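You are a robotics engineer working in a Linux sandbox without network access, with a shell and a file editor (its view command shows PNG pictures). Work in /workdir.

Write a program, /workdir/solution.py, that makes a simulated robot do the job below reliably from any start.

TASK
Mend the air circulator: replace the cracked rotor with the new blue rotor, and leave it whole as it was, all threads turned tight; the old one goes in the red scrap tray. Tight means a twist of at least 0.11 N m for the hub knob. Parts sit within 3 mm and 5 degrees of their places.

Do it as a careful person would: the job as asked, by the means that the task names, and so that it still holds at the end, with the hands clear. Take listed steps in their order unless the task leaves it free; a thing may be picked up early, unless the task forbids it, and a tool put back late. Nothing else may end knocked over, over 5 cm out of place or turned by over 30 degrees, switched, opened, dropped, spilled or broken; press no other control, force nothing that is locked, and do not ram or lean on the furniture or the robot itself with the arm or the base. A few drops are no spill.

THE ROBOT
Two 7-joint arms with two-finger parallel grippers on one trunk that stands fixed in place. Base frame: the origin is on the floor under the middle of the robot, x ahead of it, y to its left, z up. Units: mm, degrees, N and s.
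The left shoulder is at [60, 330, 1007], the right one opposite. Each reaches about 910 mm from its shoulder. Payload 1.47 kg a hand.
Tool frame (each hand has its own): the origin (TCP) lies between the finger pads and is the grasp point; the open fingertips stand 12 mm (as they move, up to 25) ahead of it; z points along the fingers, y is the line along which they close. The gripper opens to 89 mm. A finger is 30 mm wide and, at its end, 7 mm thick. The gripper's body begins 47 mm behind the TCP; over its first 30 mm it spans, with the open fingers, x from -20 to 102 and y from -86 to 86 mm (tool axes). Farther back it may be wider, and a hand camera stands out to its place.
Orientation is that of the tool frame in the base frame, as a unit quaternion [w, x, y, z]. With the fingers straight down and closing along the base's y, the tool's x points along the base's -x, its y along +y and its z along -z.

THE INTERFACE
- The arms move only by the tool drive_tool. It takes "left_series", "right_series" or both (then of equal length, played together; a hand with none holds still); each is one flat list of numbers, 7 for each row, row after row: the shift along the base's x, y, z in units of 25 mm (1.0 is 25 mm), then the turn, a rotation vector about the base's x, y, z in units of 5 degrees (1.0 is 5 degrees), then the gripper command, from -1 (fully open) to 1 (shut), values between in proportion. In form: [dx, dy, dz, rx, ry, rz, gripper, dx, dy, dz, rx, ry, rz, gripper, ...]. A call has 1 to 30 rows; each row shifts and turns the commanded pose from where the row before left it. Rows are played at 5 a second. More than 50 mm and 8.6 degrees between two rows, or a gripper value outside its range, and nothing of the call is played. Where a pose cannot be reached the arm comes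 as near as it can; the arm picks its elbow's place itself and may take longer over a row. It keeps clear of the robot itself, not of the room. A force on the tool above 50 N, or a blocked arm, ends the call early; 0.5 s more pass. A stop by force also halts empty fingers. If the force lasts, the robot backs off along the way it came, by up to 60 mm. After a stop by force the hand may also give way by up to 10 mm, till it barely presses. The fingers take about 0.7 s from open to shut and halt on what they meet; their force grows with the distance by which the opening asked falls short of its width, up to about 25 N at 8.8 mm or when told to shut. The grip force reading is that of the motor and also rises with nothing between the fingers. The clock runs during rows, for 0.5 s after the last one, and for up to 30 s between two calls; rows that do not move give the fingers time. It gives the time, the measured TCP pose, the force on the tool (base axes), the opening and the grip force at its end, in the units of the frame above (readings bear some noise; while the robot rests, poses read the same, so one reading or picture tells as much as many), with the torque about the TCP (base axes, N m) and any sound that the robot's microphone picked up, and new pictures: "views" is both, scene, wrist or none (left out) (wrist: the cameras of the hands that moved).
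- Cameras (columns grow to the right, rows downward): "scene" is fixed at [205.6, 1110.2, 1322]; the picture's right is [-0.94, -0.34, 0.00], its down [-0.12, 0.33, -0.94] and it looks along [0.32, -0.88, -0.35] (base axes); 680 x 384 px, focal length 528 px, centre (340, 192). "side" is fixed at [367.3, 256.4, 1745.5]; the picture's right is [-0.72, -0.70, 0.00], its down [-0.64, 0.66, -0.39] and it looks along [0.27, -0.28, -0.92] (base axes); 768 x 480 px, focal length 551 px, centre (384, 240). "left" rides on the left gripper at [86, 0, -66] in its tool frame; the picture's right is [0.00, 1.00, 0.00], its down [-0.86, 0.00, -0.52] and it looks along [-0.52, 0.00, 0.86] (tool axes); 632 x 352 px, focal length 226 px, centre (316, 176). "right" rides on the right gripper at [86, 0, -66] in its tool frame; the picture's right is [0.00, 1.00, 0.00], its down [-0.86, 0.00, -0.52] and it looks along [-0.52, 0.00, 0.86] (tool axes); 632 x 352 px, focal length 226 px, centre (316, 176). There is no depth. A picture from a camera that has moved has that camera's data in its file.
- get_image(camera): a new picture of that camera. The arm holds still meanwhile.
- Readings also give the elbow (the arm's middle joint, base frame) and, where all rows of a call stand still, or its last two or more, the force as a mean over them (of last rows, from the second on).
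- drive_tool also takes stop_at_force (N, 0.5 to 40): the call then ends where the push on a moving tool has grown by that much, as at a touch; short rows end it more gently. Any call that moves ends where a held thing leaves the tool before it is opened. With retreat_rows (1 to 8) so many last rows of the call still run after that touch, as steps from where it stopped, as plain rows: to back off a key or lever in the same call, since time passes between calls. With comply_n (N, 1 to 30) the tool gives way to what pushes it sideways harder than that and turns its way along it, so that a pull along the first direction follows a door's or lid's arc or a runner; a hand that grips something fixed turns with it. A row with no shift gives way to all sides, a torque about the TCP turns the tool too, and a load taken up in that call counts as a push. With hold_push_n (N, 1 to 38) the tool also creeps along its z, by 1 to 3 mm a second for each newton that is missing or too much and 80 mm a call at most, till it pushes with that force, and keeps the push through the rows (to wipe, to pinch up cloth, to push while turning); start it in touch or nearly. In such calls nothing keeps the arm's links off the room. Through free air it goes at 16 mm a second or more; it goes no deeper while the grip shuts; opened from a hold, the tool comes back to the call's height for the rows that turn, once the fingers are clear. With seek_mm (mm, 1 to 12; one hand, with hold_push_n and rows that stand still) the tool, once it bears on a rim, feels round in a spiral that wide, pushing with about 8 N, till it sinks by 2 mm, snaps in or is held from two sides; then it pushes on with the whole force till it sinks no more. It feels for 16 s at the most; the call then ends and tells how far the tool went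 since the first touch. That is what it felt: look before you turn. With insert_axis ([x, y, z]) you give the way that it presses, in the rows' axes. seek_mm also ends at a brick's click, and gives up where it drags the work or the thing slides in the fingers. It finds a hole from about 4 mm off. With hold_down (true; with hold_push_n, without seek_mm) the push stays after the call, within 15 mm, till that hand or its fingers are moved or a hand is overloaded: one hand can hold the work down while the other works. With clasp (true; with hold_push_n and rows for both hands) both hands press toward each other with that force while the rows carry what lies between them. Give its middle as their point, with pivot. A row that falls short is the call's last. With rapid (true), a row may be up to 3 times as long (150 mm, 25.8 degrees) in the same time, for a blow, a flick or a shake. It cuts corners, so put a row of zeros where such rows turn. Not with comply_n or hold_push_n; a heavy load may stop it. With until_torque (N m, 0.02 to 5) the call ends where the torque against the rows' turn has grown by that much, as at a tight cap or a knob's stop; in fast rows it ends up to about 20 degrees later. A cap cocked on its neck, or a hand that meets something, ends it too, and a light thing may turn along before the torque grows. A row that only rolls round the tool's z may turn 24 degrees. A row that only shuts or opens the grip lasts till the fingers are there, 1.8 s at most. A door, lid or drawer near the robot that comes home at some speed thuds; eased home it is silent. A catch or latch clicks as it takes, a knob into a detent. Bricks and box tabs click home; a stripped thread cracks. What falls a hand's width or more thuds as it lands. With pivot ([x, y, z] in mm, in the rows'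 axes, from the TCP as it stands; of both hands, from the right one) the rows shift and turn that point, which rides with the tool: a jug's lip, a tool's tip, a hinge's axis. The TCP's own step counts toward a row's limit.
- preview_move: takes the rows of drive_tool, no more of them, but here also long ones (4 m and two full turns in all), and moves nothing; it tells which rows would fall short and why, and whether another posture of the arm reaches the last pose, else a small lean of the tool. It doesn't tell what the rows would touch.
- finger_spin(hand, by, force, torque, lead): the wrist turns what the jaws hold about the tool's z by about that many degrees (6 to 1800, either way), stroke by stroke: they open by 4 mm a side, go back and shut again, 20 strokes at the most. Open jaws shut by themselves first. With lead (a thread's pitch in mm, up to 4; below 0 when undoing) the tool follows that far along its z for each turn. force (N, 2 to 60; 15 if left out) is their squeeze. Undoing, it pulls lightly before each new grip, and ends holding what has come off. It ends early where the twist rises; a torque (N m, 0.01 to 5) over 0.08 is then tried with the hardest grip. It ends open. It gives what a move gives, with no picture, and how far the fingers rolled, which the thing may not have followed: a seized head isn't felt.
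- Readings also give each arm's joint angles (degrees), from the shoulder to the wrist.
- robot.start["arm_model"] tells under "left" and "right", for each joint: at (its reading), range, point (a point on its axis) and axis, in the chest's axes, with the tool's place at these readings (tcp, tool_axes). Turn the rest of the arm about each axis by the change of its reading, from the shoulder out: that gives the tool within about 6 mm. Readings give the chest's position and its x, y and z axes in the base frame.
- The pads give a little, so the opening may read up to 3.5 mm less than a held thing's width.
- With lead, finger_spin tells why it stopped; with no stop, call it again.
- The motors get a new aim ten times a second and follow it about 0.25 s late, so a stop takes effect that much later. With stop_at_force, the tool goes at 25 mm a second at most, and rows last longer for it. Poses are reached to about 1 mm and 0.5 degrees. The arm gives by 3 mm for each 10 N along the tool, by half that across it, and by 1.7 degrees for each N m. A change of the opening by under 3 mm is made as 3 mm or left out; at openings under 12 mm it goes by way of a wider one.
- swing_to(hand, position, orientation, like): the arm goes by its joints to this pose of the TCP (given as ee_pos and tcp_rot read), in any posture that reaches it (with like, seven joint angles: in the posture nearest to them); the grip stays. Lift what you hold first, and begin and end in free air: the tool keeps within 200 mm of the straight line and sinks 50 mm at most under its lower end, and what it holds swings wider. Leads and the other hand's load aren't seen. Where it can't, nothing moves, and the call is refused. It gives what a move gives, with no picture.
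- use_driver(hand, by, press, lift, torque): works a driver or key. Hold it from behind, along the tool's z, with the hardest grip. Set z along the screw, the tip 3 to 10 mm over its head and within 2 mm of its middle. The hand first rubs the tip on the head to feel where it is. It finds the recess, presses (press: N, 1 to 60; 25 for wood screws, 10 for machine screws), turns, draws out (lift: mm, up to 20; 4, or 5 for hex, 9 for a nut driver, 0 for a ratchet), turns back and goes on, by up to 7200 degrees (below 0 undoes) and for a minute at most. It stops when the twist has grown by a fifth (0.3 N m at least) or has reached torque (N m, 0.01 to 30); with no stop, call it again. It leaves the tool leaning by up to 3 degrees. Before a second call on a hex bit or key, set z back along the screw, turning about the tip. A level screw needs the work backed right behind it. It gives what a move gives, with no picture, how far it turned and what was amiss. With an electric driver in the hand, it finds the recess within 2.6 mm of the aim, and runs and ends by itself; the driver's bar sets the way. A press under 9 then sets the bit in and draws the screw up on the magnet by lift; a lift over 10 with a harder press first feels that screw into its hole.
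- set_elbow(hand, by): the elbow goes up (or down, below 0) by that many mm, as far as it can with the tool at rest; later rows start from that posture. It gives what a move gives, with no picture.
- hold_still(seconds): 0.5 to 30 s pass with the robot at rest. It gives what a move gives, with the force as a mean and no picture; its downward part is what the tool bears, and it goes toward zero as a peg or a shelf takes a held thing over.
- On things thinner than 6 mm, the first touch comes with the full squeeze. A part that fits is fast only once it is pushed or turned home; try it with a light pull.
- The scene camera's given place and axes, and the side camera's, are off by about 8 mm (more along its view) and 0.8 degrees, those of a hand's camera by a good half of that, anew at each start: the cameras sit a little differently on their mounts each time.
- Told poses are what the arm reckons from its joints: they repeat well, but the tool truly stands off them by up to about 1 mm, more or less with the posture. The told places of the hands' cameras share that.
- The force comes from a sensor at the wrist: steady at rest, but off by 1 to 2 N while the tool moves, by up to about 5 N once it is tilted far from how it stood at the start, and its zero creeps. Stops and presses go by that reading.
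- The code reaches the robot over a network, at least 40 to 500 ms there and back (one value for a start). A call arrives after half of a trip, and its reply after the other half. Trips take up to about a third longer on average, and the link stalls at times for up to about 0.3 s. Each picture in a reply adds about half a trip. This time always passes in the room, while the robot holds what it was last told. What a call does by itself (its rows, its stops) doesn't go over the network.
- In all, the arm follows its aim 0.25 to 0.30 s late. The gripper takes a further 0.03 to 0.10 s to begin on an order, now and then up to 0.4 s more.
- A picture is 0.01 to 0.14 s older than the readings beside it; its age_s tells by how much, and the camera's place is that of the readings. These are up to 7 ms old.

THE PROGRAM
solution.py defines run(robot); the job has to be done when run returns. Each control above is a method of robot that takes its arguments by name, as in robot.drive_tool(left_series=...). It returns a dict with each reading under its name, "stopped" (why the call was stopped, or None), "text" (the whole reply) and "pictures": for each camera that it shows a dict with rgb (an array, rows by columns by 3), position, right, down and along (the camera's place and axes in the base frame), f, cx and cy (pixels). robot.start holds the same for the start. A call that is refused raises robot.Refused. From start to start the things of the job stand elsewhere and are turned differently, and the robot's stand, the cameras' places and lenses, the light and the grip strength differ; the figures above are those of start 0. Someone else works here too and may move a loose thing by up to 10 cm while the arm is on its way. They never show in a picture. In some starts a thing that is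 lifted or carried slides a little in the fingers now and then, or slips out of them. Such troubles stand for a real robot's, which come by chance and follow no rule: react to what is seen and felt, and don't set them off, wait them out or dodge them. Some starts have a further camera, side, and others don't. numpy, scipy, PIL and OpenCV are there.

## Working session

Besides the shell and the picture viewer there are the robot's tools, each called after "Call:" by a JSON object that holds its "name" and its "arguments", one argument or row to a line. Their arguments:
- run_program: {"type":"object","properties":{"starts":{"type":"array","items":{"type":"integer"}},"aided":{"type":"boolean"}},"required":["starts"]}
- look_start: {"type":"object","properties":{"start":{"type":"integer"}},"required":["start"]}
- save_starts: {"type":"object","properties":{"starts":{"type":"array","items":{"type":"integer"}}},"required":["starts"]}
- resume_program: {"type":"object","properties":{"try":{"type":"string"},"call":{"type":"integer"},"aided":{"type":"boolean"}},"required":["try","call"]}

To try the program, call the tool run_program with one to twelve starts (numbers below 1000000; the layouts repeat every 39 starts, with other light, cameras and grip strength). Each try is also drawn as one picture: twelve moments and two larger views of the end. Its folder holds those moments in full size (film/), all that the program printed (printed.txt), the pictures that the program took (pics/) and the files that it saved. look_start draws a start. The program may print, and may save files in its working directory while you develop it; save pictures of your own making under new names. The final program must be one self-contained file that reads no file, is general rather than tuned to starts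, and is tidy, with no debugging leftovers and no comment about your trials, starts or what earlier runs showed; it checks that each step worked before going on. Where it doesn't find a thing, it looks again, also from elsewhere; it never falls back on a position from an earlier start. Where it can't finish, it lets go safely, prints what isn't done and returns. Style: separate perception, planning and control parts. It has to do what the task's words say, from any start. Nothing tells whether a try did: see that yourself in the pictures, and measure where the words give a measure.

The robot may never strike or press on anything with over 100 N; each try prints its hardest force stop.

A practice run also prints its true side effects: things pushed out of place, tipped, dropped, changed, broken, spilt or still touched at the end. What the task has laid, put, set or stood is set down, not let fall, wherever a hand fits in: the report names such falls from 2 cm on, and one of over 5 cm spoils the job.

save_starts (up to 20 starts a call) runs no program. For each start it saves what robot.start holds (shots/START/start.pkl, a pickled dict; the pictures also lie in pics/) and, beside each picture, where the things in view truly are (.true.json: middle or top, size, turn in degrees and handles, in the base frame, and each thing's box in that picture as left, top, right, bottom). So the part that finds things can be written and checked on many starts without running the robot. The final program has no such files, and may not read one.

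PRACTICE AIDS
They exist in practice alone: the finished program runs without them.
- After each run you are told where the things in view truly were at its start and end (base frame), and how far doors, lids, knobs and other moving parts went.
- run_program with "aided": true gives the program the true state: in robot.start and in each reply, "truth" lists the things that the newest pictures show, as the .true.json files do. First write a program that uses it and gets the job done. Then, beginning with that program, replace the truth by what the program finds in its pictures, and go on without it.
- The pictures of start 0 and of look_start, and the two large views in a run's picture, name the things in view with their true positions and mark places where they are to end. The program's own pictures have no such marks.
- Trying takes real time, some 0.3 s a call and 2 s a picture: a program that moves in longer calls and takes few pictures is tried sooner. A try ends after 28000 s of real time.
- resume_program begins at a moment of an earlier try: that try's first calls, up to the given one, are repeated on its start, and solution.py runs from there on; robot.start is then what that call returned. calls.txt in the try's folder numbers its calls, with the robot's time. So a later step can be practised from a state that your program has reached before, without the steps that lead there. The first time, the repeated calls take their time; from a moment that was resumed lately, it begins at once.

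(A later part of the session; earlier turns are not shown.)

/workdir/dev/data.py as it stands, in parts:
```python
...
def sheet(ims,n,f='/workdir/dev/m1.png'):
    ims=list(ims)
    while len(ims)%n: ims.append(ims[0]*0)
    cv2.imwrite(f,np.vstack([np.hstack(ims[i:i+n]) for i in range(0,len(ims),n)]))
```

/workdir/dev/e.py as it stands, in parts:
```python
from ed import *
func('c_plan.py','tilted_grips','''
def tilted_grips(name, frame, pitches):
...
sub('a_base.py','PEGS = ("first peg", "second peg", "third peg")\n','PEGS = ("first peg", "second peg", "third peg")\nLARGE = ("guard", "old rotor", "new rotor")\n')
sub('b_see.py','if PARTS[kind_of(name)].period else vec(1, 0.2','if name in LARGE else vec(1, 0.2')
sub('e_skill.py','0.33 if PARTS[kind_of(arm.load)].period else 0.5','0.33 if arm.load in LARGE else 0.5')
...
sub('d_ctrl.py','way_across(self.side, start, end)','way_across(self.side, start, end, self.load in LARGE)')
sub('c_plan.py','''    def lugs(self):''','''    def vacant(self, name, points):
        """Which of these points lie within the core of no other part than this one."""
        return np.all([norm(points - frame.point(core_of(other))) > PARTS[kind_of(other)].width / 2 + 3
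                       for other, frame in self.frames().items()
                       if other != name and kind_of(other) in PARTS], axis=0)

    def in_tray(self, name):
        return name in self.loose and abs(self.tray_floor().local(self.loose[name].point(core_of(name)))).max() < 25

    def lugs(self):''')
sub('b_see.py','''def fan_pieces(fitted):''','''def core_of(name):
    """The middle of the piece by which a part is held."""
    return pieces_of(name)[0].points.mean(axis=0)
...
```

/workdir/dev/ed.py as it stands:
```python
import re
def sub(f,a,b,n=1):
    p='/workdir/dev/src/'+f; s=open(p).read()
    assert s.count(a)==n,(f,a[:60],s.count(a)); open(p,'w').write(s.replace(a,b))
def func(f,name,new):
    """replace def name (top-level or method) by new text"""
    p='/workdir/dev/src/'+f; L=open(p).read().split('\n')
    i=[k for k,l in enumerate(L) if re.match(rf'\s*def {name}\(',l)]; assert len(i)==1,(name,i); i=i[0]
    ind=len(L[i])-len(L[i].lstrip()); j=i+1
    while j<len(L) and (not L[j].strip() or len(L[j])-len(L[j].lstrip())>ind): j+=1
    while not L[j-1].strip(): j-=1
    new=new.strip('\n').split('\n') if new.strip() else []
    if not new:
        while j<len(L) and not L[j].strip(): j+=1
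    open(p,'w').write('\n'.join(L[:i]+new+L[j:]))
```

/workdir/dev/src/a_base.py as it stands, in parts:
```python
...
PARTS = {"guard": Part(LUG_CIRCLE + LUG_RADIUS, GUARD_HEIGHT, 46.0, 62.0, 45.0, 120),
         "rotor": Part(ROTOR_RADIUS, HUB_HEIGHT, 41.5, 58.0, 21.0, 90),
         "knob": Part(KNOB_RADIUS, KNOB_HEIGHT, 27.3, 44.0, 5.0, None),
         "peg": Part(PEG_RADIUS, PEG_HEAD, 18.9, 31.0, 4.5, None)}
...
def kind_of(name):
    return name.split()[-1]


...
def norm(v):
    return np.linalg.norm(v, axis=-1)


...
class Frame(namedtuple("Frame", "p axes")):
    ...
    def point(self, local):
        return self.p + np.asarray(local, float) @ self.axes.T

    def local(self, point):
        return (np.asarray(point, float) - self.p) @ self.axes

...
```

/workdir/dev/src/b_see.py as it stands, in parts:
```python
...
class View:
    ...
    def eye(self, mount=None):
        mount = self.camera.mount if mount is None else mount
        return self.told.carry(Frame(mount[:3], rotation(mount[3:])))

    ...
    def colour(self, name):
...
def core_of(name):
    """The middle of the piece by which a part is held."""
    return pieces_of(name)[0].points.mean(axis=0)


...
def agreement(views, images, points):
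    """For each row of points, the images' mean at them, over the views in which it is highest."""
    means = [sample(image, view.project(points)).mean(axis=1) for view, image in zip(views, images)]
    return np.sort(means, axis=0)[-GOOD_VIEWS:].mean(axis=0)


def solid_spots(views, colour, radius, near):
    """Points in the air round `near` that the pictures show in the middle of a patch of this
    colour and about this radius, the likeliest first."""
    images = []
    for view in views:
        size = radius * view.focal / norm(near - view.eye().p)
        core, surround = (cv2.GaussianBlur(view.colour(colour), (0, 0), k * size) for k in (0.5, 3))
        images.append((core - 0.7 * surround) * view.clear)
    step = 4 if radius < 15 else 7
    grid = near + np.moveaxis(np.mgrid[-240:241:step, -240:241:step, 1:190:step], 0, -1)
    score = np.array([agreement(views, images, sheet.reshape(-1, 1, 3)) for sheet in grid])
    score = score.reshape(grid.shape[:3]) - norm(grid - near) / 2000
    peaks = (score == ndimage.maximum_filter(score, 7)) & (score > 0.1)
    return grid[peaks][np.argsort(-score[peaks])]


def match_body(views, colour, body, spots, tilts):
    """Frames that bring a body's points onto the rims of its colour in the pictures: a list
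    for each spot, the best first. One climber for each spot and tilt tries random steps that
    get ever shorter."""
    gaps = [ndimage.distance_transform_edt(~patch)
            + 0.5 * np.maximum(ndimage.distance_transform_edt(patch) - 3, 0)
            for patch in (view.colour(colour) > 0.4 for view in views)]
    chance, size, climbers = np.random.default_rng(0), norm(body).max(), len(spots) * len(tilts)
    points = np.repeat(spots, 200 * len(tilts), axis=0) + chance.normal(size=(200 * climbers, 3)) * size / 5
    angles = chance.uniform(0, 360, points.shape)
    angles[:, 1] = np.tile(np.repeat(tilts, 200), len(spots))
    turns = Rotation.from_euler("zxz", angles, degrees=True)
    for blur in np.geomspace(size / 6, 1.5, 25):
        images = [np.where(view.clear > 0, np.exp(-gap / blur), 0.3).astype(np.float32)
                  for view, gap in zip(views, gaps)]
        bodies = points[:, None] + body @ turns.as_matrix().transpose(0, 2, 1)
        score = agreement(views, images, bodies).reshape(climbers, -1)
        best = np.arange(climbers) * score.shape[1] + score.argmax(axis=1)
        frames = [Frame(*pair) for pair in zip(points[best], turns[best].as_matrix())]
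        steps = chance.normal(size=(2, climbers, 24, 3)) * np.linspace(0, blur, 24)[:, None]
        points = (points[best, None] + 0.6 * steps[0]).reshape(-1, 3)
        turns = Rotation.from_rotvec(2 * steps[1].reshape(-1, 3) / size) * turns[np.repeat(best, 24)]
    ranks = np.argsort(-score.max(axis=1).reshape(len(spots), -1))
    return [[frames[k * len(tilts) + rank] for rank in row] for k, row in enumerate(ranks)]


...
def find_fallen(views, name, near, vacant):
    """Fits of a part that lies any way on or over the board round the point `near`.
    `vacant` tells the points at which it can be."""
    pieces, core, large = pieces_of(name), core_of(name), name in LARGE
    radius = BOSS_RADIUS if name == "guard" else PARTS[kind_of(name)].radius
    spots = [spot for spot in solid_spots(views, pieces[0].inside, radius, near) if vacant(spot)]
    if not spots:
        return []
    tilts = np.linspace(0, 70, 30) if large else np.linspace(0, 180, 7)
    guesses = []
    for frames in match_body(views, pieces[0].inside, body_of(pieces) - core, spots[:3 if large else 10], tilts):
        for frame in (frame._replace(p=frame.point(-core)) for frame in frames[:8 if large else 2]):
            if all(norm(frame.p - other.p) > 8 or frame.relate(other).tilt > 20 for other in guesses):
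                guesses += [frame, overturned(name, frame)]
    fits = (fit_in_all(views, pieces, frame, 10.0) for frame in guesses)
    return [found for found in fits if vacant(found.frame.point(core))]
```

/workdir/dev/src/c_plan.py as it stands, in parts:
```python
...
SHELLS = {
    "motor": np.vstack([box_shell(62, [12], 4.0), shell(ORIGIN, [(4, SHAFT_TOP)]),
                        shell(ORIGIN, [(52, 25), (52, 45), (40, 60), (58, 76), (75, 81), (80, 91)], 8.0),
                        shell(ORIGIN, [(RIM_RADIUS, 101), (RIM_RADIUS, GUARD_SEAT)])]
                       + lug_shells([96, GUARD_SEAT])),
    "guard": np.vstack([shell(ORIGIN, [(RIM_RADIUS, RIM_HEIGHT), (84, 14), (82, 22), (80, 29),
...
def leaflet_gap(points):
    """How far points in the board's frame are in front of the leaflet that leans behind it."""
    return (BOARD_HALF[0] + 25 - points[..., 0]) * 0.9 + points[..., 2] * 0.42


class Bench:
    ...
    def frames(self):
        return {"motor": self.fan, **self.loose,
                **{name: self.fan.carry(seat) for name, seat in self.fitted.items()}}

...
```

```bash
cd /workdir/dev; export OMP_NUM_THREADS=1 OPENBLAS_NUM_THREADS=1; python - <<'E'
from ed import *
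func('b_see.py','solid_spots','''
def solid_spots(views, colour, radius, near, vacant):
    """Clouds of vacant points round `near` that the pictures show in the middle of a patch of
    this colour and about this radius, the likeliest first."""
    images = []
    for view in views:
        size = radius * view.focal / norm(near - view.eye().p)
        core, surround = (cv2.GaussianBlur(view.colour(colour), (0, 0), k * size) for k in (0.5, 3))
        images.append((core - 0.7 * surround) * view.clear)
    step = 4 if radius < 15 else 7
    grid = near + np.moveaxis(np.mgrid[-240:241:step, -240:241:step, 1:190:step], 0, -1)
    score = np.array([agreement(views, images, sheet.reshape(-1, 1, 3)) for sheet in grid]).ravel()
    points = grid.reshape(-1, 3)
    score -= norm(points - near) / 2000
    likely = score > 0.1
    likely[likely] = vacant(points[likely])
    points, score = points[likely], score[likely]
    while len(points):
        aside = norm((points - points[score.argmax()])[:, :2])
        yield points[(aside < radius / 2) & (score > 0.6 * score.max())]
        points, score = points[aside > 1.2 * radius], score[aside > 1.2 * radius]
''')
sub('b_see.py','''    points = np.repeat(spots, 200 * len(tilts), axis=0) + chance.normal(size=(200 * climbers, 3)) * size / 5
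''','''    points = np.vstack([chance.choice(spot, 200 * len(tilts)) for spot in spots])
''')
sub('b_see.py','''    spots = [spot for spot in solid_spots(views, pieces[0].inside, radius, near) if vacant(spot)]
''','''    spots = list(itertools.islice(solid_spots(views, pieces[0].inside, radius, near, vacant), 2 if large else 10))
''')
sub('b_see.py','''spots[:3 if large else 10], tilts):''','''spots, tilts):''')
sub('b_see.py','''np.linspace(0, 70, 30) if large''','''np.linspace(0, 70, 50) if large''')
func('c_plan.py','vacant','''
    def vacant(self, name, points):
        """At which of these points the core of this thing can be, as the others are."""
        vacant = leaflet_gap(self.board.local(points)) > -20
        for other, frame in self.frames().items():
            kind = kind_of(other)
            if other != name and kind in PARTS:
                vacant &= norm(points - frame.point(core_of(other))) > PARTS[kind].width / 2 + 3
            if other != name and kind != "rotor":
                vacant &= cKDTree(SHELLS[kind]).query(frame.local(points))[0] > (11 if name == "knob" else 7)
        return vacant
''')
E
timeout 570 python t21.py 031,032 2 | cut -c1-150
```

```text
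start47 26 old rotor n5 9s true [(17, 872.0, 18)]:  OK 0.70/937 t18; OK 0.10/133 t162; x 0.11/108 t55;
start55 15 guard n5 6s true [(15, 878.0, 0)]:  OK 0.62/709 t0;
start59 26 old rotor n5 5s true [(1, 847.0, 0)]:  OK 0.55/646 t0; x 0.09/107 t176; x 0.11/68 t64;
start71 9 second peg n5 10s true [(266, 752.0, 90)]:  OK 0.66/80 t89; x 0.34/52 t84; x 0.37/44 t155;
start71 19 second peg n5 9s true [(211, 752.0, 90)]:  OK 0.87/69 t76; x 0.66/47 t105; x 0.32/41 t149;
start71 39 guard n5 5s true [(66, 770.0, 180)]:  x 0.67/711 t1; OK 0.13/123 t176; x 0.14/107 t61;
start71 45 guard n5 6s true [(14, 770.0, 180)]:  x 0.68/724 t1; x 0.12/92 t32; x 0.11/78 t33;
start72 15 guard n5 6s true [(63, 826.0, 57)]:  OK 0.43/451 t57; OK 0.43/445 t57; OK 0.35/319 t57;
start72 21 guard n5 9s true [(29, 826.0, 57)]:  OK 0.44/435 t57; x 0.10/77 t98; x 0.09/64 t77;
start73 9 second peg n5 11s true [(22, 752.0, 90)]:  OK 0.56/65 t83; x 0.43/48 t92; x 0.36/43 t121;
start73 19 guard n5 4s true [(66, 777.0, 5)]:  OK 0.54/478 t4; OK 0.09/82 t167;
start73 36 old rotor n5 10s true [(2, 847.0, 0)]:  OK 0.56/662 t0; OK 0.12/139 t175; x 0.08/53 t84;
start73 45 new rotor n5 11s true [(1, 757.0, 0)]:  OK 0.87/732 t0; x 0.28/240 t178; x 0.13/82 t84;
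start74 9 first peg n5 11s true [(268, 752.0, 90)]:  x 0.30/53 t80; x 0.28/46 t164; x 0.26/49 t166;
start74 19 first peg n5 13s true [(252, 752.0, 90)]:  OK 0.48/55 t62; OK 0.48/54 t70; OK 0.45/51 t75;
start74 32 knob n5 11s true [(9, 843.0, 38)]:  OK 0.60/74 t63; OK 0.54/66 t106; OK 0.51/64 t116;
start76 12 first peg n5 12s true [(2, 760.0, 0)]:  OK 0.42/50 t20; x 0.43/48 t163; x 0.35/53 t123;
start76 22 first peg n5 11s true [(150, 760.0, 0)]:  OK 0.45/64 t28; x 0.38/51 t85; x 0.55/32 t121;
start76 70 knob n5 9s true [(17, 842.0, 143)]:  OK 0.82/106 t143; OK 0.76/99 t41; OK 0.56/69 t64;
start76 76 knob n5 10s true [(220, 842.0, 143)]:  OK 0.48/59 t133; x 0.47/44 t120; OK 0.40/50 t51;
start77 13 third peg n5 14s true [(2, 760.0, 0)]:  OK 0.43/50 t19; x 0.41/47 t171; OK 0.40/47 t20;
start77 18 third peg n5 13s true [(239, 760.0, 0)]:  x 0.49/66 t177; x 0.49/64 t177; x 0.41/50 t166;
start78 9 first peg n5 15s true [(0, 760.0, 0)]:  OK 0.44/50 t20; x 0.44/49 t162; x 0.43/47 t165;
start78 15 first peg n5 14s true [(181, 760.0, 0)]:  x 0.50/46 t143; x 0.41/54 t37; x 0.39/52 t38;
start78 31 guard n5 6s true [(16, 770.0, 0)]:  OK 0.65/554 t0; OK 0.08/81 t178;
start78 40 knob n5 10s true [(20, 753.0, 0)]:  OK 0.81/66 t176; OK 0.75/62 t4; OK 0.65/55 t95;
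start78 47 knob n5 10s true [(153, 753.0, 0)]:  OK 0.67/61 t4; OK 0.65/61 t165; OK 0.62/58 t17;
start80 11 first peg n5 16s true [(290, 740.0, 90)]:  x 0.35/46 t162; x 0.32/45 t53; x 0.31/46 t29;
start80 21 first peg n5 11s true [(269, 740.0, 90)]:  OK 0.58/68 t85; x 0.51/59 t101; x 0.45/51 t160;
start81 10 third peg n5 14s true [(1, 760.0, 0)]:  x 0.47/52 t163; OK 0.46/52 t22; x 0.45/49 t167;
start81 20 third peg n5 11s true [(109, 760.0, 0)]:  x 0.32/54 t15; x 0.30/54 t168; x 0.27/54 t106;
start82 13 first peg n5 13s true [(56, 752.0, 90)]:  OK 0.81/93 t87; x 0.51/60 t94; x 0.42/46 t96;
start82 38 knob n5 9s true [(116, 753.0, 0)]:  OK 0.49/47 t73; x 0.41/52 t62; OK 0.47/44 t69;
start83 11 first peg n5 9s true [(157, 752.0, 90)]:  OK 0.75/88 t85; OK 0.73/86 t85; OK 0.69/81 t84;
start83 16 first peg n5 12s true [(242, 752.0, 90)]:  OK 0.71/82 t86; OK 0.69/80 t86; x 0.52/60 t95;
start83 34 new rotor n5 9s true [(1, 847.0, 0)]:  OK 0.73/885 t0; OK 0.18/228 t178; x 0.08/49 t69;
start84 14 second peg n5 10s true [(2, 760.0, 0)]:  x 0.44/48 t165; OK 0.43/47 t20; OK 0.41/44 t25;
start84 19 second peg n5 7s true [(196, 760.0, 0)]:  x 0.51/43 t97; x 0.37/49 t36; x 0.35/46 t84;
start84 59 knob n5 7s true [(1, 881.0, 0)]:  x 0.56/39 t116; x 0.57/36 t72; x 0.38/40 t95;
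```

```bash
cd /workdir; wc -l dev/src/*; cat dev/src/a_base.py
```

```text
   223 dev/src/a_base.py
   534 dev/src/b_see.py
   600 dev/src/c_plan.py
   169 dev/src/d_ctrl.py
   441 dev/src/e_skill.py
   396 dev/src/f_job.py
  2363 total
"""Mend the air circulator: swap its cracked rotor for the new blue one.

The pegs are parked in the wooden sockets, guard and knob on the job board. The
cracked rotor goes to the scrap tray, and everything is put together again.
All places come from the pictures of the hand cameras.

Parts of this file: dimensions, geometry, perception, planning, control, the job.
Units are mm, degrees, N and s; places are in the robot's base frame.
"""
import itertools
from collections import namedtuple

import cv2
import numpy as np
from scipy import ndimage
from scipy.optimize import least_squares, linear_sum_assignment
from scipy.spatial import cKDTree
from scipy.spatial.transform import Rotation

# ======================================================================================
# Dimensions of the parts. Heights on the circulator count from the top of the board.
# ======================================================================================

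BOARD_HALF = (165.0, 430.0)
TRAY_HALF, TRAY_FLOOR, TRAY_HEIGHT = 90.0, 4.0, 32.0
SOCKET_RADIUS, SOCKET_HEIGHT, SOCKET_SPACING = 11.0, 15.0, 50.0
PEG_RADIUS, PEG_HEAD, PEG_SHANK, SHANK_RADIUS, PEG_CATCH = 9.3, 18.0, 14.5, 2.6, 4.0
KNOB_RADIUS, KNOB_HEIGHT, THREAD_PITCH = 13.5, 22.0, 1.5
HUB_RADIUS, HUB_HEIGHT, BORE_RADIUS, ROTOR_RADIUS = 21.0, 30.0, 4.1, 72.0
RIM_RADIUS, RIM_HEIGHT = 90.0, 5.5
LUG_CIRCLE, LUG_RADIUS = 104.0, 12.0
BOSS_RADIUS, BOSS_FOOT, GUARD_HEIGHT = 22.9, 40.8, 55.8
ROTOR_SEAT, GUARD_SEAT, PEG_SEAT = 90.0, 108.0, 113.5
KNOB_SEAT, THREAD_START, SHAFT_TOP = 120.0, 129.0, 131.0

# How a part is held: its width between the pads, the opening to come with, and how high
# over its foot the fingertips go. `period` is the turn after which it looks the same.
Part = namedtuple("Part", "radius height width opening tips period")
PARTS = {"guard": Part(LUG_CIRCLE + LUG_RADIUS, GUARD_HEIGHT, 46.0, 62.0, 45.0, 120),
         "rotor": Part(ROTOR_RADIUS, HUB_HEIGHT, 41.5, 58.0, 21.0, 90),
         "knob": Part(KNOB_RADIUS, KNOB_HEIGHT, 27.3, 44.0, 5.0, None),
         "peg": Part(PEG_RADIUS, PEG_HEAD, 18.9, 31.0, 4.5, None)}
PEGS = ("first peg", "second peg", "third peg")
LARGE = ("guard", "old rotor", "new rotor")


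def kind_of(name):
    return name.split()[-1]


class Trouble(Exception):
    """A step did not work out; it may be tried again."""


class Slipped(Trouble):
    """The held thing has left the fingers."""


# ======================================================================================
# Geometry
# ======================================================================================

ORIGIN, UP = np.zeros(3), np.array([0.0, 0.0, 1.0])


def vec(*numbers):
    return np.array(numbers, float)


def norm(v):
    return np.linalg.norm(v, axis=-1)


def bearing(angle):
    """The level unit vector at this angle from the base's x."""
    return vec(np.cos(np.radians(angle)), np.sin(np.radians(angle)), 0.0)


def angle_of(v):
    return float(np.degrees(np.arctan2(v[1], v[0])))


def wrap(angle, about=0.0, period=360.0):
    return about + (angle - about + period / 2) % period - period / 2


def rotation(vector):
    return Rotation.from_rotvec(np.radians(vector)).as_matrix()


def rotation_vector(matrix):
    return np.degrees(Rotation.from_matrix(matrix).as_rotvec())


def turned(angle):
    return rotation(angle * UP)


def ring(centre, radius, count):
    a = np.arange(count) * 2 * np.pi / count
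    return centre + radius * np.stack([np.cos(a), np.sin(a), 0 * a], axis=1)


class Frame(namedtuple("Frame", "p axes")):
    """A place with its axes. That of a part lies in the middle of its foot, z up."""

    @property
    def yaw(self):
        return angle_of(self.axes[:2, 0] + self.axes[:2, 1] @ [[0, -1], [1, 0]])

    @property
    def tilt(self):
        return float(np.degrees(np.arccos(np.clip(self.axes[2, 2], -1, 1))))

    def point(self, local):
        return self.p + np.asarray(local, float) @ self.axes.T

    def local(self, point):
        return (np.asarray(point, float) - self.p) @ self.axes

    def carry(self, local):
        """The frame that stands at `local` in this one."""
        return Frame(self.point(local.p), self.axes @ local.axes)

    def relate(self, other):
        """Where `other` stands in this frame."""
        return Frame(self.local(other.p), self.axes.T @ other.axes)

    def nudged(self, change, about=None):
        """Shifted by change[:3] and turned by change[3:], along and about the axes of the
        frame `about`, or else the base's axes at its own origin."""
        about = about or Frame(self.p, np.eye(3))
        return about.carry(Frame(change[:3], rotation(change[3:]))).carry(about.relate(self))


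def upright(p, yaw=0.0):
    return Frame(np.asarray(p, float), turned(yaw))


class Pose(namedtuple("Pose", "p heading pitch")):
    """A tool pose with a level closing line. The camera stands out toward `heading`,
    and the fingers lean that way by `pitch`."""

    @classmethod
    def nearest(cls, frame):
        heading = angle_of(frame.axes[:, 1]) + 90
        z = frame.axes[:, 2]
        return cls(frame.p, heading, angle_of([-z[2], z @ bearing(heading)]))

    @property
    def axes(self):
        ahead, pitch = bearing(self.heading), np.radians(self.pitch)
        x = np.cos(pitch) * ahead + np.sin(pitch) * UP
        z = np.sin(pitch) * ahead - np.cos(pitch) * UP
        return np.stack([x, vec(ahead[1], -ahead[0], 0), z], axis=1)

    @property
    def frame(self):
        return Frame(self.p, self.axes)

    def shifted(self, by):
        return self._replace(p=self.p + by)

    def raised(self, by):
        return self.shifted(by * UP)

    def at_height(self, z):
        return self.raised(z - self.p[2])

    def toward(self, other, share):
        return Pose(*(a + (b - a) * share for a, b in zip(self, other)))


def tipped(p, heading, tilt):
    """The frame of a part that is tipped by `tilt`, its foot toward `heading`."""
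    return Frame(p, Pose(p, heading, tilt).axes * [1, -1, -1])


def lying(name, point, heading):
    """The frame of a part that lies on its side on the board at `point`."""
    return tipped(point + PARTS[kind_of(name)].radius * UP, heading, 90.0)


def overturned(name, frame):
    """The frame that a part would have in the same place the other way up."""
    return Frame(frame.point(PARTS[kind_of(name)].height * UP), frame.axes * [1, -1, -1])


def foot_heading(frame):
    return angle_of(-frame.axes[:, 2])


LUGS = [LUG_CIRCLE * bearing(120 * k) for k in range(3)]
OPEN, CAMERA_AT, CAMERA_LEAN = 89.0, vec(86, 0, -66), 31.0
CORNERS = np.array(list(itertools.product((False, True), repeat=3)))


def fingertip(opening):
    """How far the fingertips stand ahead of the TCP."""
    return float(np.sqrt(55.0 ** 2 - (opening / 2 - 9.0) ** 2) - 30.0)


def hand_boxes(opening):
    """The hand as boxes in tool axes: low corners, high corners, and the gap each wants.
    The fingers and their links come first."""
    half, tip = opening / 2, fingertip(opening)
    boxes = []
    for wide, outer, back, front, gap in ((15, half + 7, tip - 8, tip, 1.2),
                                          (15, half + 14, tip - 42, tip - 8, 1.2),
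                                          (13, half + 22, -47, tip - 42, 4),
                                          (13, half + 36, -47, tip - 51, 4),
                                          (8, 53 + 0.84 * half, -80, tip - 62, 5)):
        boxes.append((-wide, half, back, wide, outer, front, gap))
        boxes.append((-wide, -outer, back, wide, -half, front, gap))
    boxes += [(-23, -52, -80, 31, 52, -47, 7), (-37, -52, -300, 37, 52, -80, 8),
              (-56, -19, -122, -30, 19, -77, 7), (37, -10, -130, 80, 10, -85, 8),
              (75, -22, -100, 103, 22, -62, 8), (75, -22, -100, 112, 22, -76, 8)]
    boxes = np.array(boxes, float)
    return boxes[:, :3], boxes[:, 3:6], boxes[:, 6]


def box_corners(low, high):
    return np.where(CORNERS, high[:, None], low[:, None])
```

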